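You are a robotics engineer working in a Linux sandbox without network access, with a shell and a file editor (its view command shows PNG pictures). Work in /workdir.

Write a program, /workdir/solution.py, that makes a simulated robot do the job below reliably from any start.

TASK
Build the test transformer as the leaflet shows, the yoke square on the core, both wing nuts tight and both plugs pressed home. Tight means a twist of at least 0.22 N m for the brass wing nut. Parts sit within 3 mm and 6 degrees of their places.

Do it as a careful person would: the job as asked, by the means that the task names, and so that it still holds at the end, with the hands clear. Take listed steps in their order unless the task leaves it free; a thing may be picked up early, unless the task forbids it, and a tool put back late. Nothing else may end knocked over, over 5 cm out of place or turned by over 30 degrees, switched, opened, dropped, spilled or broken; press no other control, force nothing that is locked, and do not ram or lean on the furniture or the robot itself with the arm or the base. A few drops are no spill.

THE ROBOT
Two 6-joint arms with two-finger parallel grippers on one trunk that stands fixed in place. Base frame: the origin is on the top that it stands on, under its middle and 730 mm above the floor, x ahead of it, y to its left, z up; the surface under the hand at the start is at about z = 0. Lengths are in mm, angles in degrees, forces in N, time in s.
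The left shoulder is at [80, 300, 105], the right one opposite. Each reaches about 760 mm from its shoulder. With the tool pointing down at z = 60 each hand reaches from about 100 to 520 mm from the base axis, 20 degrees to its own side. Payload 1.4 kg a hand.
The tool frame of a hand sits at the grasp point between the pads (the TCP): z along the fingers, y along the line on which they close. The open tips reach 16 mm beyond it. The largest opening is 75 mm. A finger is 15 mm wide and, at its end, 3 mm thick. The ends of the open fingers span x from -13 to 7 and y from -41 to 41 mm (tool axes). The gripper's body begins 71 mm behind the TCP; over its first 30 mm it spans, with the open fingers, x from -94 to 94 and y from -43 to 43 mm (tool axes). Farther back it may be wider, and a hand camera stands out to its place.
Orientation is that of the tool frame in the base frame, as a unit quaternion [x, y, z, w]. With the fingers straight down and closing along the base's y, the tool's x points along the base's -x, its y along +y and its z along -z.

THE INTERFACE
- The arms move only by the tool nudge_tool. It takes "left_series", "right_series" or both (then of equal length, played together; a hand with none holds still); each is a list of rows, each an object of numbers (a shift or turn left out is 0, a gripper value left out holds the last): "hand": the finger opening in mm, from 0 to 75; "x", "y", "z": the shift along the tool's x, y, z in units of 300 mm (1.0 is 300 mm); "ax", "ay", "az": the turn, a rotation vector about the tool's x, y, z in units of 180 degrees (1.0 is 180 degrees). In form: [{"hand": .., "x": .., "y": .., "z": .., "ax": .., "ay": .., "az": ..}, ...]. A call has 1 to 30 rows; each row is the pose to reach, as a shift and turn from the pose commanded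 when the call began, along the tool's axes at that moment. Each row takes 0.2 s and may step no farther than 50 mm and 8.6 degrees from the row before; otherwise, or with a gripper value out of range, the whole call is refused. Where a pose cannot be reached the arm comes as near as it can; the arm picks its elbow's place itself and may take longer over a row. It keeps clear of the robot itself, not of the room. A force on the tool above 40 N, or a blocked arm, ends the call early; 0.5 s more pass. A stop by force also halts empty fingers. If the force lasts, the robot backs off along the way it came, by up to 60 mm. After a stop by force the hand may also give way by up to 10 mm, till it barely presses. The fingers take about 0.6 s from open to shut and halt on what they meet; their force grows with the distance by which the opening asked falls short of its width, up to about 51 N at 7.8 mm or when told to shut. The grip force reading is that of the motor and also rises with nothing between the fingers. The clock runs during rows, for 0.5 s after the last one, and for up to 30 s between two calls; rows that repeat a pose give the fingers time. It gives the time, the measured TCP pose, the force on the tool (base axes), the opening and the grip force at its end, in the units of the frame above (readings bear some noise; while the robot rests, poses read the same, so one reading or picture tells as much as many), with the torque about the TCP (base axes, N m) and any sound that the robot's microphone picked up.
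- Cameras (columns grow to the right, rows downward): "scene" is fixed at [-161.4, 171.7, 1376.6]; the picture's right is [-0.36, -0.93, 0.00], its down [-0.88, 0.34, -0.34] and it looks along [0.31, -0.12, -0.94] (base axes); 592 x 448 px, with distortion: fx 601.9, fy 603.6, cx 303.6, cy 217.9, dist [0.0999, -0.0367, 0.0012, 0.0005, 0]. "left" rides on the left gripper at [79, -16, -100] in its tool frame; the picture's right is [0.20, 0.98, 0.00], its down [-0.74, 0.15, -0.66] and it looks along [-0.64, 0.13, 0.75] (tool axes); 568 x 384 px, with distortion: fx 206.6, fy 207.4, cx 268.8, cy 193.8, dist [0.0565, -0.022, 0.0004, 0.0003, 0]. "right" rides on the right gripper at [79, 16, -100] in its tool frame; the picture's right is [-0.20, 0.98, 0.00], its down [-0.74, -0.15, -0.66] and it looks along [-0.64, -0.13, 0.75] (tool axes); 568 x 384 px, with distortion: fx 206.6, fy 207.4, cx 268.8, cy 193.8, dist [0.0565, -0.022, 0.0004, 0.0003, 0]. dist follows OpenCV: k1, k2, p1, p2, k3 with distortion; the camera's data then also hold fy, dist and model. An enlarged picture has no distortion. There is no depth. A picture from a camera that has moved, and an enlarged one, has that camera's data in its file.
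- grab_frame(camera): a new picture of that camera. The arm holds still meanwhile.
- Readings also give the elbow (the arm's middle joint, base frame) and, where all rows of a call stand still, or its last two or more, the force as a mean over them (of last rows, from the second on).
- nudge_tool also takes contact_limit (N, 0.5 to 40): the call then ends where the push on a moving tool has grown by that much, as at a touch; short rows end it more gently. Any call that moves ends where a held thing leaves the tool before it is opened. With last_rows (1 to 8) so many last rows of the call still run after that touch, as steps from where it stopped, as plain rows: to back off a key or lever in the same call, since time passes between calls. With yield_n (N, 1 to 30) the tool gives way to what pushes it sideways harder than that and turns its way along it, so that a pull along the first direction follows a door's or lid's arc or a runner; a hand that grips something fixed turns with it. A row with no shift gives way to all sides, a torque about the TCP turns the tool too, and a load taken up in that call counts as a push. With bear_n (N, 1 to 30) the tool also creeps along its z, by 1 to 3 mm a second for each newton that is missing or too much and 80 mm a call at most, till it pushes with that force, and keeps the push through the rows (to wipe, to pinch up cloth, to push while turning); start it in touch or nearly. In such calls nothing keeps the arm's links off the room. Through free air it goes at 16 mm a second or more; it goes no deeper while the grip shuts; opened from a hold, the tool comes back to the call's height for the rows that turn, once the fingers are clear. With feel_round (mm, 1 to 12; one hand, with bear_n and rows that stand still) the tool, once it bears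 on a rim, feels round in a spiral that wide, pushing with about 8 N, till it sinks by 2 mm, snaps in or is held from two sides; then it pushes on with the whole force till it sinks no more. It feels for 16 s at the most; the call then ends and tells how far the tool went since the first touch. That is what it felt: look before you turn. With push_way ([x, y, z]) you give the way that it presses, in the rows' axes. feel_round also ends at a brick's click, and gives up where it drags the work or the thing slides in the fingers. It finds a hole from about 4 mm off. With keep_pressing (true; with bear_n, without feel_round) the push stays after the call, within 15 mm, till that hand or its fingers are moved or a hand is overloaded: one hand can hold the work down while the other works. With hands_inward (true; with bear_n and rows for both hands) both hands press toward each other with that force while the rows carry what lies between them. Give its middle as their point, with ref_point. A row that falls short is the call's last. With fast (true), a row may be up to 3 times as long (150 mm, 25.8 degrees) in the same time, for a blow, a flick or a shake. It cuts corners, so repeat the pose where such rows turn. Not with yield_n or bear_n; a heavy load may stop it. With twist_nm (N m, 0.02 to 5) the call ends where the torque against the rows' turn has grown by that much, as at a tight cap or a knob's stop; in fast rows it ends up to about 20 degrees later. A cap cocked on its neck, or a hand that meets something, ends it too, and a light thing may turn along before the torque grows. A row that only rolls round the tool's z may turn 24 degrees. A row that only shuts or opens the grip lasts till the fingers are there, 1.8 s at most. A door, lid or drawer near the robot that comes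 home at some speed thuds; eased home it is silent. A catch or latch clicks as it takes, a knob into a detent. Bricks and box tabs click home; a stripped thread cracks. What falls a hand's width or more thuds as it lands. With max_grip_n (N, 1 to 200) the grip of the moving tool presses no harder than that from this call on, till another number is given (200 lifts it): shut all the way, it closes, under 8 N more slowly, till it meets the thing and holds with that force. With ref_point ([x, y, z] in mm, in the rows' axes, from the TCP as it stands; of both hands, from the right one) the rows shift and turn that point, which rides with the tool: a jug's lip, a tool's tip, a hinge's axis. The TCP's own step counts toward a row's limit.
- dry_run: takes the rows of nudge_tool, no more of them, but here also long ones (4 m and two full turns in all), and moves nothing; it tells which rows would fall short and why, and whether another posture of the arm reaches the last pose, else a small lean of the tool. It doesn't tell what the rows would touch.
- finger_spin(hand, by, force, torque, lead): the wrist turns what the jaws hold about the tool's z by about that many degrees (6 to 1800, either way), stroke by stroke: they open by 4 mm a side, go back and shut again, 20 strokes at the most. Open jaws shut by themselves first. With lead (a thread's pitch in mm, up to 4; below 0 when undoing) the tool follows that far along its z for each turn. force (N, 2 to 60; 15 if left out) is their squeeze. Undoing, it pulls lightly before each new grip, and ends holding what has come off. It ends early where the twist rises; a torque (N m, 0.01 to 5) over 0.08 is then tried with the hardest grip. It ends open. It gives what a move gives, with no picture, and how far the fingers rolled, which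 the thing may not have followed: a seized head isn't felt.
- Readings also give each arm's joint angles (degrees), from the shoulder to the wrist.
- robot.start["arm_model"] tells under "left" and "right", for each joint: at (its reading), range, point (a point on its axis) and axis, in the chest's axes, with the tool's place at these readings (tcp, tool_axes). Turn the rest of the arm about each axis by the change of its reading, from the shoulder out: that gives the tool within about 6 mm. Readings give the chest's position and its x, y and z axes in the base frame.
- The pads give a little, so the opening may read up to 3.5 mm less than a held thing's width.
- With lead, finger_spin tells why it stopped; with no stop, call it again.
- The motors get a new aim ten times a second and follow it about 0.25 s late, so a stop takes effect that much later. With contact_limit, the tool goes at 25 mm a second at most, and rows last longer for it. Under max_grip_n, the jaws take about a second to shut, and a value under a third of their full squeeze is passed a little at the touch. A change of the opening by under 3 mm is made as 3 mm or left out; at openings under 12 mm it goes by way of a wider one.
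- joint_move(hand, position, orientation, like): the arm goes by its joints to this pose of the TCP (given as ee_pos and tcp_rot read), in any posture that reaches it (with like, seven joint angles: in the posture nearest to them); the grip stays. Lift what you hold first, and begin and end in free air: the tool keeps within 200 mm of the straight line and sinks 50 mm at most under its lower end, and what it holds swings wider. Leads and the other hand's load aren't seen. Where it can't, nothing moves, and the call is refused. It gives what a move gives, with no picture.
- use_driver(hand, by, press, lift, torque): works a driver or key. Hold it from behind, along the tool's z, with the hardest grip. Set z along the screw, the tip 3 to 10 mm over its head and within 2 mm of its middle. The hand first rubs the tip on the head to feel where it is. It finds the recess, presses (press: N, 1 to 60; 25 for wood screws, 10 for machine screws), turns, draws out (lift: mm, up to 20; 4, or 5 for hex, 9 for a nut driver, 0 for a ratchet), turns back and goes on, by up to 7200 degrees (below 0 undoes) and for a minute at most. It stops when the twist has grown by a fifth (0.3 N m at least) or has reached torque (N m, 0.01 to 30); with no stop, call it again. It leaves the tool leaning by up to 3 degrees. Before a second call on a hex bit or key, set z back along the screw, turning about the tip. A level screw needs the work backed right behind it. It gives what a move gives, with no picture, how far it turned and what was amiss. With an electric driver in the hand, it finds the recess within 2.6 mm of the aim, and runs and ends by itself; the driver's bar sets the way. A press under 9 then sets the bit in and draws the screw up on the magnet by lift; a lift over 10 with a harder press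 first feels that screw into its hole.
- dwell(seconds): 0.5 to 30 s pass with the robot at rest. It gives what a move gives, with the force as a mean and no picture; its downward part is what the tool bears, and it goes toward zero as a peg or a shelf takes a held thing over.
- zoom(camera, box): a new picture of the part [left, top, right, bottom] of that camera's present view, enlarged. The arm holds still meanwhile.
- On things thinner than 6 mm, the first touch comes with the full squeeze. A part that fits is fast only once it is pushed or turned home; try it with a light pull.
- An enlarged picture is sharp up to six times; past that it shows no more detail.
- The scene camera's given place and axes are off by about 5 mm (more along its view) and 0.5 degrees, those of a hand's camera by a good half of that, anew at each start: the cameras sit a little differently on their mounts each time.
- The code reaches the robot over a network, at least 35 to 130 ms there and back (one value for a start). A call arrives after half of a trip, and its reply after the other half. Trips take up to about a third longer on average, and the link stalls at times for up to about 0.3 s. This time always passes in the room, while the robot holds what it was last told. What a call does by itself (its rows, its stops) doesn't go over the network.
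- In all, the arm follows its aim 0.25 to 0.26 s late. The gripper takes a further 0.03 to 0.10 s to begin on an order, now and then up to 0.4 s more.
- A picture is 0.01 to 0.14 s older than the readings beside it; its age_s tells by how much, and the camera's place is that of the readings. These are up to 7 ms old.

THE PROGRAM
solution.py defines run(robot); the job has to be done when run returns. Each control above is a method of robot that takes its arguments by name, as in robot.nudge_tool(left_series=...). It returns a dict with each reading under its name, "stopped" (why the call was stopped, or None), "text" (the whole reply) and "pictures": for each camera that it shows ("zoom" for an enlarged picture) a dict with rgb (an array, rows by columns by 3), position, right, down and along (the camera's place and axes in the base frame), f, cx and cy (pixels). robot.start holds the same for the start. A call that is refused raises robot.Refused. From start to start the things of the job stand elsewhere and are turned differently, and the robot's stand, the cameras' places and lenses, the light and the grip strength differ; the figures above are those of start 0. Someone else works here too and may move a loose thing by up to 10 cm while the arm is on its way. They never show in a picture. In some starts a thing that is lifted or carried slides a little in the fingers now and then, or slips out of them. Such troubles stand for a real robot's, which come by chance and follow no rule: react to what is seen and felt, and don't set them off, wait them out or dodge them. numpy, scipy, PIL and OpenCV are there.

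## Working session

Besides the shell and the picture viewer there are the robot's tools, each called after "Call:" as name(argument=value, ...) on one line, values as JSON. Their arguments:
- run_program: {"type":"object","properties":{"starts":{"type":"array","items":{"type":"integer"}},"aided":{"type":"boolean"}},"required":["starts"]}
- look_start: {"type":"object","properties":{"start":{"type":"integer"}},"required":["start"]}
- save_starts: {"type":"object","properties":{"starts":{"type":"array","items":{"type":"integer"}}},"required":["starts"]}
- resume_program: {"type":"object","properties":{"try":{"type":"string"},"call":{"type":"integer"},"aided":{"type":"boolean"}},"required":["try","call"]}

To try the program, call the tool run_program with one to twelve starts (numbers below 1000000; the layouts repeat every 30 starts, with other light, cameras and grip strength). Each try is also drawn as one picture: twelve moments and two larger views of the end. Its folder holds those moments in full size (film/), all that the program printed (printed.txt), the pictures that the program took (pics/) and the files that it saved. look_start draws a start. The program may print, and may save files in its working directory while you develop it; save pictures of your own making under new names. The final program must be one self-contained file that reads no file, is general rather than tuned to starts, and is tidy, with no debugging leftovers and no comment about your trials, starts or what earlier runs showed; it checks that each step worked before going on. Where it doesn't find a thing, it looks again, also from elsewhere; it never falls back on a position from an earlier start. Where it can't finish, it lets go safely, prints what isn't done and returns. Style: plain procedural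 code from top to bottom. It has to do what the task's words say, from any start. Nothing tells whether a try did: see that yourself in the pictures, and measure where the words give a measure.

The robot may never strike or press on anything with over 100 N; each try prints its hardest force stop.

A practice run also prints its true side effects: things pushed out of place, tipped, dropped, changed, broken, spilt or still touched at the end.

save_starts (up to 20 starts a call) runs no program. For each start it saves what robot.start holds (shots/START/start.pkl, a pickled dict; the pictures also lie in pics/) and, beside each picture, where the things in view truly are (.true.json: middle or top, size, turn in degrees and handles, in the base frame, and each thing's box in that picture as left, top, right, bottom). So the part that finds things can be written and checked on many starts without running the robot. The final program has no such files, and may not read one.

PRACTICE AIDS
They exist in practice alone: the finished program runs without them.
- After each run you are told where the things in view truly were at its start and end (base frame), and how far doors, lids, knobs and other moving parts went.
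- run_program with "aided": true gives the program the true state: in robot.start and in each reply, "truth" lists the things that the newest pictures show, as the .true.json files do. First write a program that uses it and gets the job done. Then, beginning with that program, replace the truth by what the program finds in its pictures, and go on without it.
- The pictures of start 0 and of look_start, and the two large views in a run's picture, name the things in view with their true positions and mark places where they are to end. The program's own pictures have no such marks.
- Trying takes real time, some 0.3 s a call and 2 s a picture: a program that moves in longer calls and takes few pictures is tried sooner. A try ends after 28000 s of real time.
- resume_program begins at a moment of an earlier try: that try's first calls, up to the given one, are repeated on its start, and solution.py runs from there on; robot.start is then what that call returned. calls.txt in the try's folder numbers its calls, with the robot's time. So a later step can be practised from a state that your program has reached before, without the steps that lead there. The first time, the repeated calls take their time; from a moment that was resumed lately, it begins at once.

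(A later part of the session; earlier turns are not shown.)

```bash
cd /workdir; for s in 1 3 4 6 7 9 10 11 12 13 15 16; do echo "== $s"; grep -E "PLAN (left|right) nut|at part|closed .* nut|WRONG|DONE .*nut|FELL|PUSH|elsewhere|STOPPED|HEARD" runs/013_start$s/notes.txt | awk '/PLAN .*nut/{f=1} /PLAN .*(plug|bar|coil|yoke|plate|spacer)/{f=0} f' | cut -c1-130 | head -24; done
```

```text
== 1
 481  858.1 PLAN left nut right False tilt 13 > 60 width 11 to [ 283.88 -212.29   15.74]
 483    elsewhere (np.float64(12.40906079085649), np.float64(36.038125932719055))
 483  862.9 WENT WRONG pick left nut
 483  862.9 PLAN left nut right False tilt 24 > 60 width 11 to [ 283.88 -212.29   15.74]
 488    at part [-0.53  2.    0.65 -0.33 -0.01  0.15] -0.4
 489    closed left nut 10.8 of 11
 498  889.6 PLAN left nut right True tilt 30 > 30 width 34 to [352.59  86.88 160.5 ]
 503    at part [-0.43  0.19 -2.21  0.07  0.09  0.03] 1.7
 504    closed left nut 33.0 of 34
 528  929.7 WENT WRONG place left nut
 538  954.5 PLAN left nut right True tilt 30 > 30 width 34 to [352.73  86.79 160.5 ]
 543    at part [ 0.56  0.3  -0.67 -0.14 -0.31  0.24] 0.3
 544    closed left nut 33.0 of 34
 586 1087.1 STOPPED stopped in row 8 (left hand): the held thing left the tool; the commanded pose is now the measured one
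 597 1100.2 DONE left nut
 597 1100.2 PLAN right nut right False tilt 20 > 60 width 11 to [ 258.4  -387.23   15.74]
 603    at part [ 0.7  -0.44 -0.72  0.28 -0.04 -0.05] 0.9
 604    closed right nut 10.2 of 11
 613 1132.1 PLAN right nut right True tilt 20 > 20 width 34 to [351.17 -93.09 160.5 ]
 618    at part [ 0.1  -1.07 -0.44 -0.22  0.17 -0.36] 0.4
 619    closed right nut 33.0 of 34
== 3
 411  651.3 PLAN left nut right False tilt 10 > 61 width 11 to [ 400.32 -260.78   15.74]
 417    at part [-2.33  1.97 -0.7  -0.44 -0.1   0.05] 1.1
 418    closed left nut 10.5 of 11
 427  681.4 PLAN left nut right True tilt 25 > 25 width 34 to [292.53  40.02 160.5 ]
 429  685.6 WENT WRONG pick left nut
 431  690.7 PLAN left nut right False tilt 9 > 56 width 11 to [ 400.32 -260.78   16.29]
 433  695.9 WENT WRONG pick left nut
 435  700.0 PLAN left nut right False tilt 9 > 56 width 11 to [ 400.32 -260.78   16.29]
 437  705.3 WENT WRONG pick left nut
 439  709.5 PLAN left nut right False tilt 9 > 56 width 11 to [ 400.32 -260.78   16.29]
 441  715.0 WENT WRONG pick left nut
 443  719.0 PLAN left nut right False tilt 9 > 56 width 11 to [ 400.32 -260.78   16.29]
 445  724.4 WENT WRONG pick left nut
 447  728.6 PLAN left nut right False tilt 9 > 56 width 11 to [ 400.32 -260.78   16.29]
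 449  734.0 WENT WRONG pick left nut
 482  786.7 PLAN left nut right True tilt 35 > 35 width 34 to [292.84  40.01 160.5 ]
 487    at part [ 1.98  3.73 -2.88 -0.03  0.85  0.17] 3.5
 488    closed left nut 33.0 of 34
 532  933.4 STOPPED stopped in row 14 (left hand): the held thing left the tool; the commanded pose is now the measured one
 543  946.0 DONE left nut
 543  946.0 PLAN right nut right False tilt 29 > 61 width 11 to [ 400.94 -260.58   15.74]
 546  954.8 WENT WRONG pick right nut
 548  960.0 PLAN right nut right False tilt 29 > 61 width 11 to [ 400.94 -260.58   15.74]
 550  965.8 WENT WRONG pick right nut
== 4
 535  844.5 PLAN left nut right False tilt 5 > 61 width 11 to [ 287.47 -210.16   15.74]
 540    at part [-7.3  -5.36  1.19  1.08 -1.69  0.1 ] -0.6
 541    closed left nut 10.2 of 11
 545  861.6 WENT WRONG place left nut
 552  872.9 PLAN left nut right False tilt 14 > 55 width 11 to [ 287.47 -210.16   16.29]
 554    elsewhere (np.float64(12.943007649330907), np.float64(37.04896429293323))
 554  879.8 WENT WRONG pick left nut
 554  879.8 PLAN left nut right False tilt 8 > 61 width 11 to [ 287.47 -210.16   15.74]
 559    at part [-0.7   0.92 -4.74  0.17  0.05  0.  ] 4.6
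 560    closed left nut 10.5 of 11
 562  896.8 WENT WRONG pick left nut
 569  905.9 PLAN left nut right False tilt 9 > 61 width 11 to [ 287.47 -210.16   15.74]
 571    elsewhere (np.float64(16.164211442275043), np.float64(39.02356807183469))
 571  912.5 WENT WRONG pick left nut
 571  912.5 PLAN left nut right False tilt 19 > 55 width 11 to [ 287.47 -210.16   16.29]
 576    at part [  7.21   3.07 -17.73   0.56  -1.83   0.34] 19.1
 577    closed left nut 0.0 of 11
 581  927.5 WENT WRONG pick left nut
 581  927.5 PLAN left nut right False tilt 20 > 55 width 11 to [ 287.47 -210.16   16.29]
 586    at part [  8.24   4.02 -17.89   0.74  -1.72   0.28] 19.6
 587    closed left nut 0.0 of 11
 591  942.7 WENT WRONG pick left nut
 591  942.7 PLAN left nut right False tilt 5 > 63 width 11 to [ 287.47 -210.16   15.74]
 596    at part [ 5.27  4.12 -0.24 -0.81  1.09  0.46] -0.3
== 6
 205  338.8 PLAN left nut right False tilt 6 > 61 width 11 to [ 287.75 -258.37   15.74]
 211    at part [-0.84 -0.55 -0.81  0.33 -0.28  0.31] 0.9
 212    closed left nut 10.2 of 11
 221  365.8 PLAN left nut right True tilt 25 > 25 width 34 to [354.73  41.19 160.5 ]
 226    at part [ 0.06 -0.21 -0.25  0.14 -0.14  0.2 ] 0.2
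 227    closed left nut 33.0 of 34
 269  490.6 STOPPED stopped in row 8 (left hand): the held thing left the tool; the commanded pose is now the measured one
 280  503.0 DONE left nut
 280  503.0 PLAN right nut right False tilt 8 > 61 width 11 to [ 262.8  -433.41   15.74]
 283    elsewhere (np.float64(13.172397017392706), np.float64(36.90533188733206))
 283  510.2 WENT WRONG pick right nut
 283  510.2 PLAN right nut right False tilt 19 > 60 width 11 to [ 262.8  -433.41   15.74]
 288    at part [-1.16 -0.02 -0.67 -0.01  0.03  0.21] 0.2
 289    closed right nut 10.1 of 11
 298  533.1 PLAN right nut right True tilt 20 > 20 width 34 to [ 354.18 -138.84  160.5 ]
 303    at part [-0.27 -0.53  0.09 -0.05 -0.21 -0.14] 0.0
 304    closed right nut 32.9 of 34
 347  657.4 STOPPED stopped in row 13 (right hand): the held thing left the tool; the commanded pose is now the measured one
 358  669.6 DONE right nut
 363    at part [-0.21  0.74 -0.11 -0.02 -0.06 -0.15] 0.1
 377    at part [-1.25  0.3  -0.55 -0.05 -0.34  0.07] 1.3
 423 HEARD heard: snap
 444    at part [ 0.38  0.13  0.51 -0.08  0.09  0.05] -0.5
 458    at part [ 0.8   0.61 -1.5  -0.09  0.1   0.44] 1.7
== 7
 407  665.0 PLAN left nut right False tilt 2 > 62 width 11 to [ 240.63 -107.67   15.74]
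 409    elsewhere (np.float64(16.49570033823668), np.float64(38.63616839029171))
 409  669.2 WENT WRONG pick left nut
 409  669.2 PLAN left nut right False tilt 19 > 55 width 11 to [ 240.63 -107.67   16.29]
 414    at part [ 0.13 -1.46  0.8  -0.08  0.1  -0.06] -0.8
 415    closed left nut 10.6 of 11
 424  692.7 PLAN left nut left True tilt 20 > 20 width 34 to [303.54 192.77 160.5 ]
 427    elsewhere (np.float64(25.327937359647375), np.float64(102.58729362589732))
 427  702.2 WENT WRONG pick left nut
 427  702.2 PLAN left nut right False tilt 20 > 55 width 11 to [ 240.63 -107.67   16.29]
 433    at part [-0.46 -0.92  1.93  0.22 -0.06  0.37] -1.7
 434    closed left nut 11.5 of 11
 443  733.6 PLAN left nut left True tilt 20 > 20 width 34 to [303.54 192.77 160.5 ]
 446  743.1 WENT WRONG pick left nut
 463 HEARD heard: thud
 480  799.8 PLAN left nut right False tilt 9 > 61 width 11 to [ 240.69 -107.7    15.74]
 485    at part [-1.19  0.12  0.04  0.14 -0.42  0.31] 0.2
 486    closed left nut 11.8 of 11
 490  836.6 WENT WRONG place left nut
 497  847.1 PLAN left nut right False tilt 29 > 61 width 11 to [ 240.69 -107.7    15.74]
 499    elsewhere (np.float64(8.080173546325518), np.float64(35.329228992647856))
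 499  854.0 WENT WRONG pick left nut
 499  854.0 PLAN left nut right False tilt 6 > 62 width 11 to [ 240.69 -107.7    15.74]
 504    at part [-0.64  1.08 -0.45 -0.16 -0.18  0.26] 0.5
== 9
 381  657.7 PLAN left nut right True tilt 30 > 30 width 34 to [352.21  88.21 160.5 ]
 387    at part [ 2.94  1.91 -1.83 -0.43  0.44 -0.4 ] 3.1
 388    closed left nut 33.0 of 34
 405  685.3 WENT WRONG place left nut
 414  702.5 PLAN left nut right True tilt 30 > 30 width 34 to [352.94  87.85 160.5 ]
 419    at part [ 1.6   0.66 -0.1  -0.12  0.11 -0.02] -0.7
 420    closed left nut 32.8 of 34
 472  855.1 STOPPED stopped in row 8 (left hand): the held thing left the tool; the commanded pose is now the measured one
 481  864.7 DONE left nut
 481  864.7 PLAN right nut right False tilt 4 > 61 width 11 to [ 285.97 -211.69   15.74]
 487    at part [ 0.91  2.02 -0.53 -0.06 -0.34 -0.4 ] 0.6
 488    closed right nut 10.0 of 11
 497  893.0 PLAN right nut right True tilt 20 > 20 width 34 to [351.79 -92.13 160.5 ]
 502    at part [ 2.02  0.03 -0.51 -0.09  0.08 -0.19] -0.2
 503    closed right nut 32.9 of 34
 544 1010.9 STOPPED stopped in row 14 (right hand): the held thing left the tool; the commanded pose is now the measured one
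 553 1020.6 DONE right nut
== 10
 381  581.6 PLAN left nut right False tilt 11 > 55 width 11 to [ 280.2  -110.01   16.29]
 383    elsewhere (np.float64(13.793551724068282), np.float64(35.61253115383599))
 383  585.6 WENT WRONG pick left nut
 383  585.6 PLAN left nut right False tilt 29 > 61 width 11 to [ 280.2  -110.01   15.74]
 388    at part [-2.06  2.92  1.04 -1.38  0.15 -0.53] -1.9
 389    closed left nut 7.4 of 11
 390  601.1 STOPPED stopped in row 3 (right hand): the held thing left the tool; the commanded pose is now the measured one
 390  601.1 WENT WRONG pick left nut
 390  601.1 FELL left nut [ 321.99 -159.75   40.73]
 394  605.4 PLAN left nut left True tilt 29 > 30 width 34 to [344.33 190.17 160.5 ]
 400    at part [-6.04 -5.39 -4.12  0.14 -0.7   0.19] 0.5
 401    closed left nut 0.0 of 34
 405  630.1 WENT WRONG pick left nut
 405  630.1 PLAN left nut left True tilt 31 > 30 width 34 to [344.33 190.17 160.5 ]
 410    at part [ 9.44  2.35  1.61 -0.31  1.74 -0.18] -6.0
 411    closed left nut 32.8 of 34
 430  662.8 WENT WRONG place left nut
 439  681.1 PLAN left nut right True tilt 45 > 45 width 34 to [344.19 190.08 160.5 ]
 442    elsewhere (np.float64(14.963702913418246), np.float64(1.753447486626309))
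 442  690.2 WENT WRONG pick left nut
 442  690.2 PLAN left nut right True tilt 47 > 45 width 34 to [344.19 190.08 160.5 ]
 448    at part [-0.89  0.14 -0.4  -0.15 -0.06  0.13] 0.9
 449    closed left nut 32.8 of 34
 466  716.3 WENT WRONG place left nut
== 11
 398  706.4 PLAN left nut right False tilt 23 > 55 width 11 to [ 203.51 -488.7    16.29]
 403    at part [ -0.21 -11.75  -5.48   2.74   0.54  -1.06] 5.1
 404    closed left nut 0.0 of 11
 408  721.2 WENT WRONG pick left nut
 408  721.2 PLAN left nut right False tilt 24 > 55 width 11 to [ 203.51 -488.7    16.29]
 413    at part [  1.15 -11.08  -6.02   2.61   1.    -1.06] 4.9
 414    closed left nut 0.0 of 11
 418  735.8 WENT WRONG pick left nut
 418  735.8 PLAN left nut right False tilt 50 > 64 width 11 to [ 203.51 -488.7    15.74]
 423    at part [ 2.72 -8.21 -5.88  1.15  1.28 -1.92] 1.8
 424    closed left nut 0.0 of 11
 428  750.9 WENT WRONG pick left nut
 428  750.9 PLAN left nut right False tilt 25 > 55 width 11 to [ 203.51 -488.7    16.29]
 433    at part [ 3.12 -7.85 -5.68  1.75  1.04 -0.79] 3.8
 434    closed left nut 0.0 of 11
 438  765.7 WENT WRONG pick left nut
 438  765.7 PLAN left nut right False tilt 49 > 64 width 11 to [ 203.51 -488.7    15.74]
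 443    at part [ 5.23 -5.83 -5.74  0.68  2.17 -1.37] -0.3
 444    closed left nut 0.0 of 11
 448  780.9 WENT WRONG pick left nut
 448  780.9 PLAN left nut right False tilt 24 > 55 width 11 to [ 203.51 -488.7    16.29]
 453    at part [ 0.98 -9.72 -5.4   2.05  0.78 -0.79] 4.5
 454    closed left nut 0.0 of 11
 458  796.7 WENT WRONG pick left nut
== 12
 347  535.3 PLAN left nut right False tilt 8 > 56 width 11 to [ 279.7  -307.33   16.29]
 352    at part [-1.56 -1.97 -3.7   0.46 -0.53 -0.38] 3.9
 353    closed left nut 0.0 of 11
 357  549.4 WENT WRONG pick left nut
 357  549.4 PLAN left nut right True tilt 26 > 25 width 34 to [342.12  -6.78 160.5 ]
 362    at part [-1.81 -4.89  3.1   1.26 -0.73 -0.63] -1.9
 363    closed left nut 32.3 of 34
 444  719.1 STOPPED stopped in row 10 (left hand): the held thing left the tool; the commanded pose is now the measured one
 465  745.4 STOPPED stopped in row 4 (left hand): the held thing left the tool; the commanded pose is now the measured one
 480  764.1 STOPPED stopped in row 4 (left hand): the held thing left the tool; the commanded pose is now the measured one
 525  824.5 PLAN left nut right True tilt 25 > 25 width 34 to [342.32  -6.68 160.5 ]
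 530    at part [ 9.55 -2.01 -5.21  0.29  1.94  0.06] 0.8
 531    closed left nut 32.9 of 34
 548  878.4 WENT WRONG place left nut
 557  896.9 PLAN left nut right True tilt 25 > 25 width 34 to [342.32  -6.68 160.5 ]
 559    elsewhere (np.float64(21.848474279354097), np.float64(1.2149061845344251))
 559  899.0 WENT WRONG pick left nut
 559  899.0 PLAN left nut right True tilt 26 > 25 width 34 to [342.32  -6.68 160.5 ]
 564    at part [ 6.05 -5.26 -6.3   1.29  1.73 -0.49] 3.0
 565    closed left nut 22.2 of 34
 569  913.6 WENT WRONG pick left nut
 569  913.6 PLAN left nut right True tilt 21 > 20 width 34 to [342.32  -6.68 160.5 ]
 574    at part [ 3.38 -8.12 -4.18  1.69  0.64 -0.72] 2.7
 575    closed left nut 0.0 of 34
== 13
 466  746.7 PLAN left nut right False tilt 48 > 60 width 11 to [ 329.36 -174.92   16.29]
 469    elsewhere (np.float64(10.966282570895661), np.float64(37.899854444903944))
 469  754.2 WENT WRONG pick left nut
 469  754.2 PLAN left nut right False tilt 20 > 60 width 11 to [ 404.6  -209.4    15.74]
 474    at part [0.28 0.22 0.99 0.13 0.18 0.03] -1.0
 475    closed left nut 12.2 of 11
 477  771.6 WENT WRONG pick left nut
 484  780.8 PLAN left nut right False tilt 45 > 63 width 11 to [ 404.6  -209.4    15.74]
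 486  783.3 WENT WRONG pick left nut
 490  794.5 PLAN left nut right False tilt 19 > 60 width 11 to [ 404.6  -209.4    15.74]
 492  801.0 WENT WRONG pick left nut
 494  806.7 PLAN left nut right True tilt 31 > 30 width 34 to [292.54  89.83 160.5 ]
 496  814.6 WENT WRONG pick left nut
 498  820.3 PLAN left nut right False tilt 6 > 63 width 11 to [ 404.6  -209.4    15.74]
 500  827.6 WENT WRONG pick left nut
 540  928.6 PUSH left nut [-19.93 -74.38   0.  ]
 547  941.3 PLAN left nut left False tilt 6 > 63 width 11 to [ 229.69 -210.66   15.74]
 553    at part [-0.13  0.65 -1.32 -0.1  -0.02  0.07] 1.3
 554    closed left nut 10.2 of 11
 563  979.3 PLAN left nut right True tilt 25 > 25 width 34 to [292.65  89.78 160.5 ]
 569    at part [-0.55 -0.69 -0.47 -0.05  0.07 -0.12] 0.7
 570    closed left nut 32.9 of 34
 612 1113.2 STOPPED stopped in row 8 (left hand): the held thing left the tool; the commanded pose is now the measured one
== 15
 349  608.5 PLAN left nut right False tilt 12 > 55 width 11 to [ 233.42 -159.92   16.29]
 352    elsewhere (np.float64(15.604638889874932), np.float64(37.72573289956533))
 352  618.5 WENT WRONG pick left nut
 352  618.5 PLAN left nut right False tilt 5 > 61 width 11 to [ 233.42 -159.92   15.74]
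 357    at part [ 0.31 -0.4  -1.19  0.23 -0.3   0.18] 1.2
 358    closed left nut 10.3 of 11
 367  645.2 PLAN left nut right True tilt 40 > 40 width 34 to [300.01 139.73 160.5 ]
 372    at part [ 3.22 -1.21 -3.84 -0.43  0.85 -0.99] 5.1
 373    closed left nut 33.2 of 34
 429  787.6 STOPPED stopped in row 15 (left hand): the held thing left the tool; the commanded pose is now the measured one
 438  798.2 DONE left nut
 438  798.2 PLAN right nut right False tilt 5 > 61 width 11 to [ 233.56 -160.32   15.74]
 444    at part [ 0.87  0.55 -0.32 -0.33  0.07  0.18] 0.3
 445    closed right nut 10.2 of 11
 449  819.7 WENT WRONG place right nut
 456  830.6 PLAN right nut right False tilt 24 > 60 width 11 to [ 233.56 -160.32   15.74]
 461    at part [-0.02 -0.09 -0.82 -0.22 -0.17 -0.06] 0.7
 462    closed right nut 10.2 of 11
 465  849.1 STOPPED stopped in row 10 (right hand): the arm was blocked (forearm on something outside); the commanded pose is now 
 465  849.1 WENT WRONG place right nut
 473  858.4 PLAN right nut right False tilt 5 > 63 width 11 to [ 233.56 -160.32   15.74]
 478    at part [ 1.38 -3.42  7.65 -0.44 -0.72  2.05] -7.8
 479    closed right nut 13.8 of 11
 482  877.1 STOPPED stopped in row 19 (right hand): the arm was blocked (hand on something outside); the commanded pose is now the
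== 16
```

```bash
cd /workdir; cat w/show.py w/rp.py w/dev.py; ls runs/013_start3 | head -30; ls runs/013_start3/pics | head -5; ls runs/013_start3/film
```

```text
import sys,glob,pickle
from PIL import Image,ImageDraw
cols=int(sys.argv[1]);ims=[]
for a in sys.argv[2:]:
    if not a.lstrip('-').isdigit():
        run='runs/'+a;L=pickle.load(open(run+'/log.pkl','rb'));fs=sorted(glob.glob(run+'/pics/*zoom.png'),key=lambda f:int(f.split('/')[-1].split('_')[0]));Z=[i+1 for i,e in enumerate(L) if e['name']=='zoom'];name=a;continue
    i=int(a);k=i if i<0 else next(k for k,z in enumerate(Z) if z>=i)
    w=1278//cols;h=w*384//568
    im=Image.open(fs[k]).convert('RGB').resize((w,h));ImageDraw.Draw(im).text((3,3),name+' '+str(Z[k]),fill=(255,0,255));ims.append(im)
S=Image.new('RGB',(w*cols,h*((len(ims)+cols-1)//cols)))
for k,im in enumerate(ims): S.paste(im,(k%cols*w,k//cols*h))
S.save('/workdir/w/a.png')
import sys; sys.path.insert(0,'/workdir/w')
import dev
from dev import *
import types
def state(run,call):
    """the latest snapshot at or before call"""
    ks=sorted(int(f.split('_')[-1][:-4]) for f in glob.glob(f'/workdir/runs/{run}/state_*.pkl'));k=max(x for x in ks if x<=call)
    S.clear();S.update(pickle.load(open(f'/workdir/runs/{run}/state_{k}.pkl','rb')))
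    for p in S['parts'].values(): p['shape']=SHAPES[p['kind']]
    return k
_L={}
def log(run):
    if run not in _L: _L[run]=pickle.load(open(f'/workdir/runs/{run}/log.pkl','rb'))
    return _L[run]
def shot(run,call):
    L=log(run);Z=[i+1 for i,e in enumerate(L) if e['name']=='zoom'];k=next(k for k,z in enumerate(Z) if z>=call);call=Z[k]
    f=sorted(glob.glob(f'/workdir/runs/{run}/pics/*zoom.png'),key=lambda f:int(f.split('/')[-1].split('_')[0]))[k];s=dict(L[call-1]['pics']['zoom'],rgb=np.array(Image.open(f).convert('RGB')))
    last=[e['reply'] for e in L[:call] if 'left_ee_pos' in e['reply']]
    if last and 'left' in S: note_readings(last[-1])
    return s,L[call-1]['args']['camera']
def feed(run,call):
    """the next zoom gives this picture"""
    s,side=shot(run,call);S['robot']=types.SimpleNamespace(zoom=lambda **k:dict(pictures=dict(zoom=s)));return s,side
FITS=[]
_match=dev.match
def spy(shape,pose,picture,screens,*a,**k):
    f=_match(shape,pose,picture,screens,*a,**k);FITS.append((shape,f,picture,screens,pose));return f
dev.match=spy
def draw(fits,s,scale=1):
    im=cv2.resize(s['rgb'],None,fx=scale,fy=scale,interpolation=cv2.INTER_CUBIC).copy()
    for shape,f,pic,screens,_ in fits:
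        e=seen_edges(shape,f['pose'],pic,screens,gap=4,most=3000)
        if not len(e): continue
        px,n=project_edges(e,f['pose'],pic);pl,cl=find_steps(pic,px,n,2)
        for u,o in zip(px,np.abs(pl).min(1)<1): cv2.circle(im,tuple(((u+.5)*scale*8-4).astype(int)),7,(0,255,0) if o else (255,0,255),-1,cv2.LINE_AA,3)
    return im
import os
os.environ['OMP_NUM_THREADS']=os.environ['OPENBLAS_NUM_THREADS']='1'
import glob,json,pickle,sys
import numpy as np
from PIL import Image
np.set_printoptions(precision=2,suppress=True,linewidth=170)
for f in sorted(glob.glob('/workdir/src/*.py')): exec(compile(open(f).read(),f,'exec'))
def cam_of(j):
    T=np.eye(4);R=np.array([j['right'],j['down'],j['along']]).T
    u,_,v=np.linalg.svd(R);T[:3,:3]=u@v;T[:3,3]=j['position'];return T
def load(f,mat=None):
    j=json.load(open(f[:-4]+'.json'));j['rgb']=np.array(Image.open(f).convert('RGB'))
    if 'dist' in j:
        K=np.array([[j['f'],0,j['cx']],[0,j['fy'],j['cy']],[0,0,1]]);K2=K.copy();K2[1,1]=j['f']
        j['rgb']=cv2.undistort(j['rgb'],K,np.array(j['dist']),None,K2)
    p=prepare(j,mat_tint(tints(j['rgb'])) if mat is None else mat);p['cam']=cam_of(j);p['rgb']=j['rgb'];p['file']=f
    return p
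def overlay(pic,items,screens=(),scale=2,gap=4):
    im=cv2.resize(pic['rgb'],None,fx=scale,fy=scale,interpolation=cv2.INTER_CUBIC)
    for k,(shape,pose) in enumerate(items):
        others=[(s,p,-0.12) for j,(s,p) in enumerate(items) if j!=k]
        e=seen_edges(shape,pose,pic,[*screens,*others],gap=gap,most=3000)
        if not len(e): continue
        px,n=project_edges(e,pose,pic)
        pl,cl=find_steps(pic,px,n,2)
        ok=np.abs(pl).min(1)<1
        for u,o in zip(px,ok):
            cv2.circle(im,tuple(((u+.5)*scale*8-4).astype(int)),8,(0,255,0) if o else (255,0,255),-1,cv2.LINE_AA,3)
    return im
def tile(ims,cols,out):
    h=max(i.shape[0] for i in ims);w=max(i.shape[1] for i in ims)
    S_=np.zeros((h*((len(ims)+cols-1)//cols),w*cols,3),np.uint8)
    for k,i in enumerate(ims): S_[k//cols*h:k//cols*h+i.shape[0],k%cols*w:k%cols*w+i.shape[1]]=i
    Image.fromarray(S_).save(out)
def ray(pic,u,cam=None):
    cam=pic['cam'] if cam is None else cam
    return cam[:3,3],cam[:3,:3]@np.r_[(np.array(u)-pic['middle'])/pic['f'],1]
def on_z(pic,u,z,cam=None):
    o,d=ray(pic,u,cam);return o+d*(z-o[2])/d[2]
def on_axis(pic,u,k,val,cam=None):
    o,d=ray(pic,u,cam);return o+d*(val-o[k])/d[k]
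def tcp_of(r,side):
    T=shift(*r[side+'_ee_pos']);T[:3,:3]=Rotation.from_quat(r[side+'_tcp_rot']).as_matrix();return T
def zooms(run):
    L=pickle.load(open(run+'/log.pkl','rb'));last=None;Z=[]
    fs=sorted(glob.glob(run+'/pics/*zoom.png'))
    for e in L:
        if 'left_ee_pos' in e[2]: last=e[2]
        if e[0]=='zoom': Z.append((fs[len(Z)],e[1]['camera'],last))
    return Z
def rough_hand(w):
    B=[]
    for s in(1,-1):
        h=w/2
        B.append(np.array([(6,h,16),(-5,h,16),(6,h+3,16),(-5,h+3,16),(6,h,-60),(6,h+24,-60),(-75,h,-60),(-75,h+24,-60)])*(1,s,1))
    B.append(block((-94,10),(-62,62),(-85,-57)))
    return model(fill=B)
def fit_dims(build,names,x0,views,rounds=4,verbose=True,fixed=(),reach=3):
    """views: list of dict(pic,pose,screens,doubt). ICP-like joint fit of dims and poses."""
    from scipy.spatial import cKDTree
    x=np.array(x0,float);free=[i for i,n in enumerate(names) if n not in fixed]
    for it in range(rounds):
        m=build(*x);ms=[]
        for i in free:
            y=x.copy();y[i]+=.1;ms.append(build(*y))
        H=np.eye(len(free))*1.;g=np.zeros(len(free))
        mets=[]
        for v in views:
            pic=v['pic'];f=refine(m,v['pose'],[pic],v['screens'],v['doubt'],reaches=(reach+1,reach,2));v['pose']=f['pose'];mets.append(f['met'])
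            e=seen_edges(m,v['pose'],pic,v['screens'],gap=3,most=1500)
            if len(e)<10: continue
            px,n=project_edges(e,v['pose'],pic);pl,cl=find_steps(pic,px,n,reach)
            w=cl/(1+(pl/(reach*.4))**2)**2;b=np.arange(len(e)),w.argmax(1);w=w[b];r=np.where(w>1e-4,pl[b],0)
            Jp=edge_jacobian(e,v['pose'],pic,n);Jd=[]
            for m2 in ms:
                E=m2['edges'];key=lambda E:np.c_[E[:,:3],3*np.abs(E[:,3:6]),3*(E[:,6:9]+E[:,9:12])]
                _,k=cKDTree(key(E)).query(key(e));d=E[k,:3]-e[:,:3];d-=E[k,3:6]*(d*E[k,3:6]).sum(1)[:,None]
                d[norm(d)>.4]=0
                Jd.append((Jp[:,:3]*d).sum(1)/.1)
            Jd=np.array(Jd).T
            A=Jp.T@(Jp*w[:,None])+2*np.linalg.inv(v['doubt']);Bm=Jp.T@(Jd*w[:,None])
            H+=Jd.T@(Jd*w[:,None])-Bm.T@np.linalg.solve(A,Bm);g+=Jd.T@(w*r)-Bm.T@np.linalg.solve(A,Jp.T@(w*r))
        x[free]+=np.linalg.solve(H,g)
        if verbose and it>=rounds-2: print('met %.2f'%np.mean(mets),' '.join('%s=%.2f'%a for a in zip(names,x)))
    print('sd',' '.join('%s=%.2f'%(names[i],s) for i,s in zip(free,np.sqrt(np.diag(np.linalg.inv(H))))))
    return x
def multi(shape,pose,pic,screens,doubt,n=25,seed=0,reaches=(20,12,8,5,3,2)):
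    rng=np.random.default_rng(seed);best=None
    for k in range(n):
        p=pose@from_six(rng.multivariate_normal(np.zeros(6),doubt)*(k>0)*.7)
        f=refine(shape,p,[pic],screens,doubt,reaches=reaches,prior=pose)
        if best is None or f['met']>best['met']: best=f
    return best
def shots(run):
    """[(file, side, tag, log entry, last reply)]"""
    L=pickle.load(open(run+'/log.pkl','rb'));fs=sorted(glob.glob(run+'/pics/*zoom.png'));Z=[];last=None
    for e in L:
        if 'left_ee_pos' in e['reply']: last=e['reply']
        if e['name']=='zoom': Z.append((fs[len(Z)],e['args']['camera'],e['tag'],e,last))
    return Z
def truth(n):
    th={}
    for cam in('scene','right','left'):
        for t in json.load(open(f'/workdir/shots/{n%30}/pics/000_{cam}.true.json'))['things']: th[t['name'],tuple(t['centre'])]=t
    return list(th.values())
def offset(n):
    t=[t for t in truth(n) if t['name']=='insulating plate'][0];return np.array(t['centre'][:2])-(280,335)
def start_of(n): return pickle.load(open(f'/workdir/shots/{n}/start.pkl','rb'))
calls.txt
film
film.png
log.pkl
notes.txt
pics
printed.txt
solution.py
state_104.pkl
state_116.pkl
state_129.pkl
state_142.pkl
state_151.pkl
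state_163.pkl
state_175.pkl
state_186.pkl
state_273.pkl
state_284.pkl
state_295.pkl
state_376.pkl
state_390.pkl
state_401.pkl
state_411.pkl
state_427.pkl
state_431.pkl
state_435.pkl
state_439.pkl
state_443.pkl
state_447.pkl
state_45.pkl
000_left.json
000_left.png
000_right.json
000_right.png
000_scene.json
00_0s.png
01_37s.png
02_99s.png
03_141s.png
04_204s.png
05_290s.png
06_361s.png
07_501s.png
08_691s.png
09_860s.png
10_1015s.png
11_1140s.png
```

```bash
cd /workdir; sed -n '/^ 411 /,/^ 490 /p' runs/013_start3/notes.txt | cut -c1-140 | head -70
```

```text
 411  651.3 pair bar met 0.92 like 0.64 seen 0.95 n 167
 411  651.3 pair stand met 0.78 like 0.54 seen 0.47 n 299
 411    sits? bar [-0.42 -0.68 -0.26  0.1  -0.94 -0.05]
 411  651.3 DONE bar
 411 SNAP plan left nut t 651.3
 411    sits? left nut [ -53.09 -378.59 -143.65  -13.53   90.52  -17.76]
 411  651.3 PLAN left nut right False tilt 10 > 61 width 11 to [ 400.32 -260.78   15.74]
 414  662.1 search left nut met 0.85 like 0.84 seen 1.00 n 131
 416  664.8 see left nut met 0.74 like 0.91 seen 0.87 n 193
 417    at part [-2.33  1.97 -0.7  -0.44 -0.1   0.05] 1.1
 418    closed left nut 10.5 of 11
 420  669.5 held left nut met 0.86 like 0.90 seen 0.54 n 88
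 420    moved in hand [-3.5  0.  -1.8 -0.2  3.8  1. ]
 422  673.5 held left nut met 0.71 like 0.75 seen 0.55 n 90
 422    moved in hand [ 0.1 -0.  -0.3  0.   1.5  0.2]
 423    borne 1.0 [ 0.84 -1.83  2.74  0.22 -0.08  0.21]
 427 SNAP plan left nut t 681.4
 427    sits? left nut [ 107.79 -300.8  -150.5     0.      0.     60.42]
 427  681.4 PLAN left nut right True tilt 25 > 25 width 34 to [292.53  40.02 160.5 ]
 429  685.6 search left nut
 429  685.6 WENT WRONG pick left nut
 431  690.7 search left nut met 0.60 like 0.76 seen 1.00 n 50
 431 SNAP plan left nut t 690.7
 431    sits? left nut [ 116.96 -289.94 -143.38   -6.77   91.88   37.69]
 431  690.7 PLAN left nut right False tilt 9 > 56 width 11 to [ 400.32 -260.78   16.29]
 433  695.9 search left nut
 433  695.9 WENT WRONG pick left nut
 435  700.0 search left nut met 0.59 like 0.70 seen 1.00 n 59
 435 SNAP plan left nut t 700.0
 435    sits? left nut [ 117.1  -286.51 -143.24   -0.47   90.17   31.02]
 435  700.0 PLAN left nut right False tilt 9 > 56 width 11 to [ 400.32 -260.78   16.29]
 437  705.3 search left nut
 437  705.3 WENT WRONG pick left nut
 439  709.5 search left nut met 0.56 like 0.73 seen 1.00 n 54
 439 SNAP plan left nut t 709.5
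 439    sits? left nut [ 117.31 -286.63 -143.     -0.67   90.91   31.02]
 439  709.5 PLAN left nut right False tilt 9 > 56 width 11 to [ 400.32 -260.78   16.29]
 441  715.0 search left nut
 441  715.0 WENT WRONG pick left nut
 443  719.0 search left nut met 0.57 like 0.71 seen 1.00 n 60
 443 SNAP plan left nut t 719.0
 443    sits? left nut [ 117.37 -286.52 -143.27   -0.48   89.85   30.71]
 443  719.0 PLAN left nut right False tilt 9 > 56 width 11 to [ 400.32 -260.78   16.29]
 445  724.4 search left nut
 445  724.4 WENT WRONG pick left nut
 447  728.6 search left nut met 0.55 like 0.70 seen 1.00 n 56
 447 SNAP plan left nut t 728.6
 447    sits? left nut [ 117.21 -286.41 -143.16   -0.27   90.43   30.66]
 447  728.6 PLAN left nut right False tilt 9 > 56 width 11 to [ 400.32 -260.78   16.29]
 449  734.0 search left nut
 449  734.0 WENT WRONG pick left nut
 451  738.1 search left nut
 453  742.2 search left nut
 455  745.7 search left nut
 482  786.7 search holder met 0.98 like 0.82 seen 1.00 n 162
 482  786.7 search lamp plug met 0.59 like 0.90 seen 0.99 n 99
 482  786.7 search bridging plug met 0.98 like 0.83 seen 1.00 n 48
 482  786.7 search left nut met 0.96 like 0.82 seen 1.00 n 55
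 482  786.7 search right nut met 0.66 like 0.74 seen 1.00 n 61
 482 SNAP plan left nut t 786.7
 482    sits? left nut [ -76.87 -430.11 -151.31   -0.3    -0.15   29.74]
 482  786.7 PLAN left nut right True tilt 35 > 35 width 34 to [292.84  40.01 160.5 ]
 484  811.4 search left nut met 0.83 like 0.73 seen 1.00 n 127
 486  814.5 see left nut met 0.65 like 0.82 seen 1.00 n 238
 487    at part [ 1.98  3.73 -2.88 -0.03  0.85  0.17] 3.5
 488    closed left nut 33.0 of 34
 490  819.7 held left nut met 0.77 like 0.75 seen 0.91 n 227
```

```bash
cd /workdir; python3 w/show.py 3 013_start3 414 416 420 422 429 431 433 435 437
```

```text
(no output)
```

View /workdir/w/a.png

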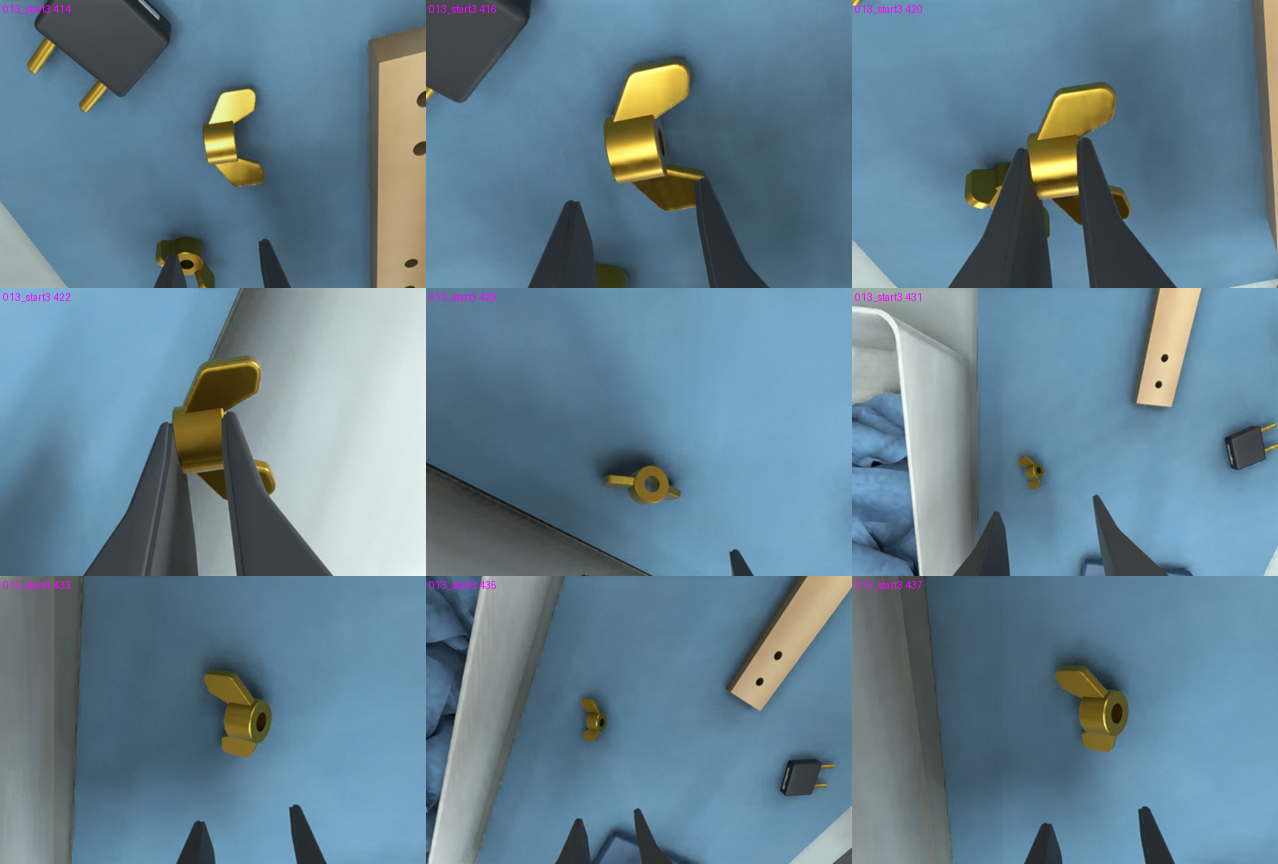

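```bash
cd /workdir; cat src/10_shapes.py | sed -n 40,124p; ls w/*.py | tr '\n' ' '
```

```text
    """Bodies and fill are (paint, points) and hide things; bodies, outlines and hollows have edges."""
    edges = [edges_of(p, spacing) for p in (*[p for _, p in bodies], *outlines)]
    for points in hollows:
        rim = edges_of(points, spacing)
        rim[:, 6:12] = 0
        edges.append(rim[rim[:, 13] > 0])
    paints, solids = zip(*bodies, *fill)
    low, high = np.array([p.min(0) for p in solids]), np.array([p.max(0) for p in solids])
    return {"edges": np.vstack([np.zeros((0, 14)), *edges]), "paints": paints,
            "faces": [faces_of(p) for p in solids], "middles": (low + high) / 2, "halves": (high - low) / 2,
            "corners": block(*zip(low.min(0), high.max(0)))}


def pierced(paint, x, y, z, at=(0.0,)):
    """A slab with square holes for the core's legs, as the arguments of model()."""
    h = 13.6
    cuts = [-y] + [c + s for c in at for s in (-h, h)] + [y]
    fill = [block((-x, -h), (-y, y), z), block((h, x), (-y, y), z)]
    fill += [block((-x, x), cuts[i:i + 2], z) for i in range(0, len(cuts), 2)]
    return {"fill": [(paint, p) for p in fill], "outlines": [block((-x, x), (-y, y), z)],
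            "hollows": [block((-h, h), (c - h, c + h), z) for c in at]}


def stand_model(*more):
    bodies = [("slate", block((-60, 60), (-105, 105), (14, 28.4), 3.6)), ("dark", block((-13, 13), (-29, 29), (28, 54))), *more]
    for s, paint in ((1, "red"), (-1, "blue")):
        bodies += [("dark", block((-13, 13), (s * 29, s * 55), (28, 120))),
                   ("any", rod(0, s * 90, [(6, 28), (6, 145.7)], 6)),
                   ("any", rod(0, s * 90, [(3, 145.7), (3, 167.2), (2.2, 168)])),
                   (paint, block((-54, -42), (s * 27, s * 57), (27, 28.5)))]
        bodies += [("dark", block((t * 13.3, t * 23.8), (s * 18.2, s * 65.7), (28.3, 53.8))) for t in (1, -1)]
    return model(bodies, spacing=1.5)


def coil_model(paint):
    top, bottom = pierced(paint, 28, 28, (47.5, 50)), pierced(paint, 28, 28, (0, 2.5))
    winding = [("copper", block((-25, 25), (-25, 25), (2.5, 44), 3))]
    sockets = [rod(-36.1, y, [(r, 49), (r, 50)], 24) for y in (-9.5, 9.5) for r in (2.3, 3.6)]
    return model([(paint, block((-44, -25), (-18.8, 18.8), (31, 50)))], top["fill"] + bottom["fill"] + winding,
                 top["outlines"] + bottom["outlines"], top["hollows"] + sockets)


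def nut_model():
    wing = [(6.5, 1.25), (16.5, 7.9), (17, 9.3), (17, 17.6), (16.3, 19.2), (15.2, 19.9), (10.9, 19.9), (9.9, 19.3), (6.5, 12.1)]
    wings = [np.array([(x, s * y, z) for x in (-1.5, 1.5) for y, z in wing]) for s in (1, -1)]
    return model([("brass", p) for p in (rod(0, 0, [(7.5, 0), (7.5, 11)], 32), *wings)],
                 hollows=[rod(0, 0, [(3.36, 0), (3.36, 11)], 24)], spacing=0.7)


def plug_model(paint, height, extras=()):
    pins = [("brass", rod(0, y, [(1.88, 0), (1.88, -14), (1.1, -15)])) for y in (-9.5, 9.5)]
    return model([(paint, block((-6.5, 6.5), (-16, 16), (0, height), 2)), *pins, *extras], spacing=0.8)


BULB = rod(0, 0, [(5.9 * np.cos(a), 28.45 + 5.9 * np.sin(a)) for a in np.radians(range(-50, 76, 25))])
SHAPES = {
    "stand": stand_model(),
    "stand with bar": stand_model(("steel", block((-11, 11), (-102, 102), (146, 154)))),
    "spacer": model(**pierced("tan", 24, 24, (0, 8))),
    "red coil": coil_model("red"),
    "blue coil": coil_model("blue"),
    "plate": model(**pierced("brown", 24, 68, (0, 6), (-42, 42))),
    "yoke": model([("dark", block((-13, 13), (-55, 55), (0, 26)))]),
    "bar": model([("steel", block((-11, 11), (-102, 102), (0, 8)))],
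                 hollows=[rod(0, y, [(3.7, 7), (3.7, 8)], 24) for y in (-90, 90)]),
    "nut": nut_model(),
    "bridging plug": plug_model("dark", 26),
    "lamp plug": plug_model("yellow", 18, [("any", rod(0, 0, [(5, 18), (5, 22.45)])), ("any", BULB)]),
    "holder": model([("tan", block((-15, 15), (-65, 65), (0, 16)))],
                    hollows=[rod(0, y, [(2.7, 15), (2.7, 16)]) for y in (-49.5, -30.5, 30.5, 49.5)]),
    "plate rack": model([("tan", block((-30, 30), (s * 59.4, s * 67), (0, 11.8))) for s in (1, -1)]),
    "bar rack": model([("tan", block((-24.6, 24.6), (s * 56.2, s * 63.6), (0, 11.8))) for s in (1, -1)]),
}


def tips_model(opening):
    """The outlines of the fingertips."""
    points = np.array([(5.1, 0, 14.8), (6.2, 0, 13.7), (-5.4, 0, 14.8), (5.1, 1.5, 14.8), (6.2, 2.55, 13.7), (-5.4, 1.5, 14.8),
                       (6.05, -0.1, -6), (-23.1, -0.1, -6), (6.05, 6.2, -6), (-23.1, 3, -6)])
    tips = model([("dark", (points + (0, opening / 2, 0)) * (1, s, 1)) for s in (1, -1)], spacing=0.4)
    tips["edges"] = tips["edges"][tips["edges"][:, 2] > -5.5]
    tips["edges"][:, 13] = 0
    return tips


w/armfit.py w/armfit2.py w/base0.py w/dev.py w/e1.py w/e2.py w/e3.py w/e4.py w/e5.py w/e6.py w/fake.py w/fine.py w/fit_h.py w/fit_more.py w/fit_parts.py w/fit_stand.py w/fit_stand2.py w/fit_stand3.py w/fit_tips.py w/full.py w/gather.py w/kin.py w/kin0.py w/l0.py w/lag.py w/lint.py w/logger.py w/paints.py w/play.py w/rp.py w/sheet.py w/show.py w/smoke.py w/stiff.py w/stiff2.py w/stiff3.py w/t1.py w/t10.py w/t11.py w/t12.py w/t13.py w/t14.py w/t15.py w/t16.py w/t17.py w/t2.py w/t3.py w/t4.py w/t5.py w/t6.py w/t7.py w/t8.py w/t9.py w/tim.py w/tm.py w/u1.py w/u10.py w/u11.py w/u2.py w/u3.py w/u4.py w/u5.py w/u6.py w/u7.py w/u8.py w/u9.py w/v1.py w/v2.py w/v3.py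 w/v4.py w/v5.py 
```

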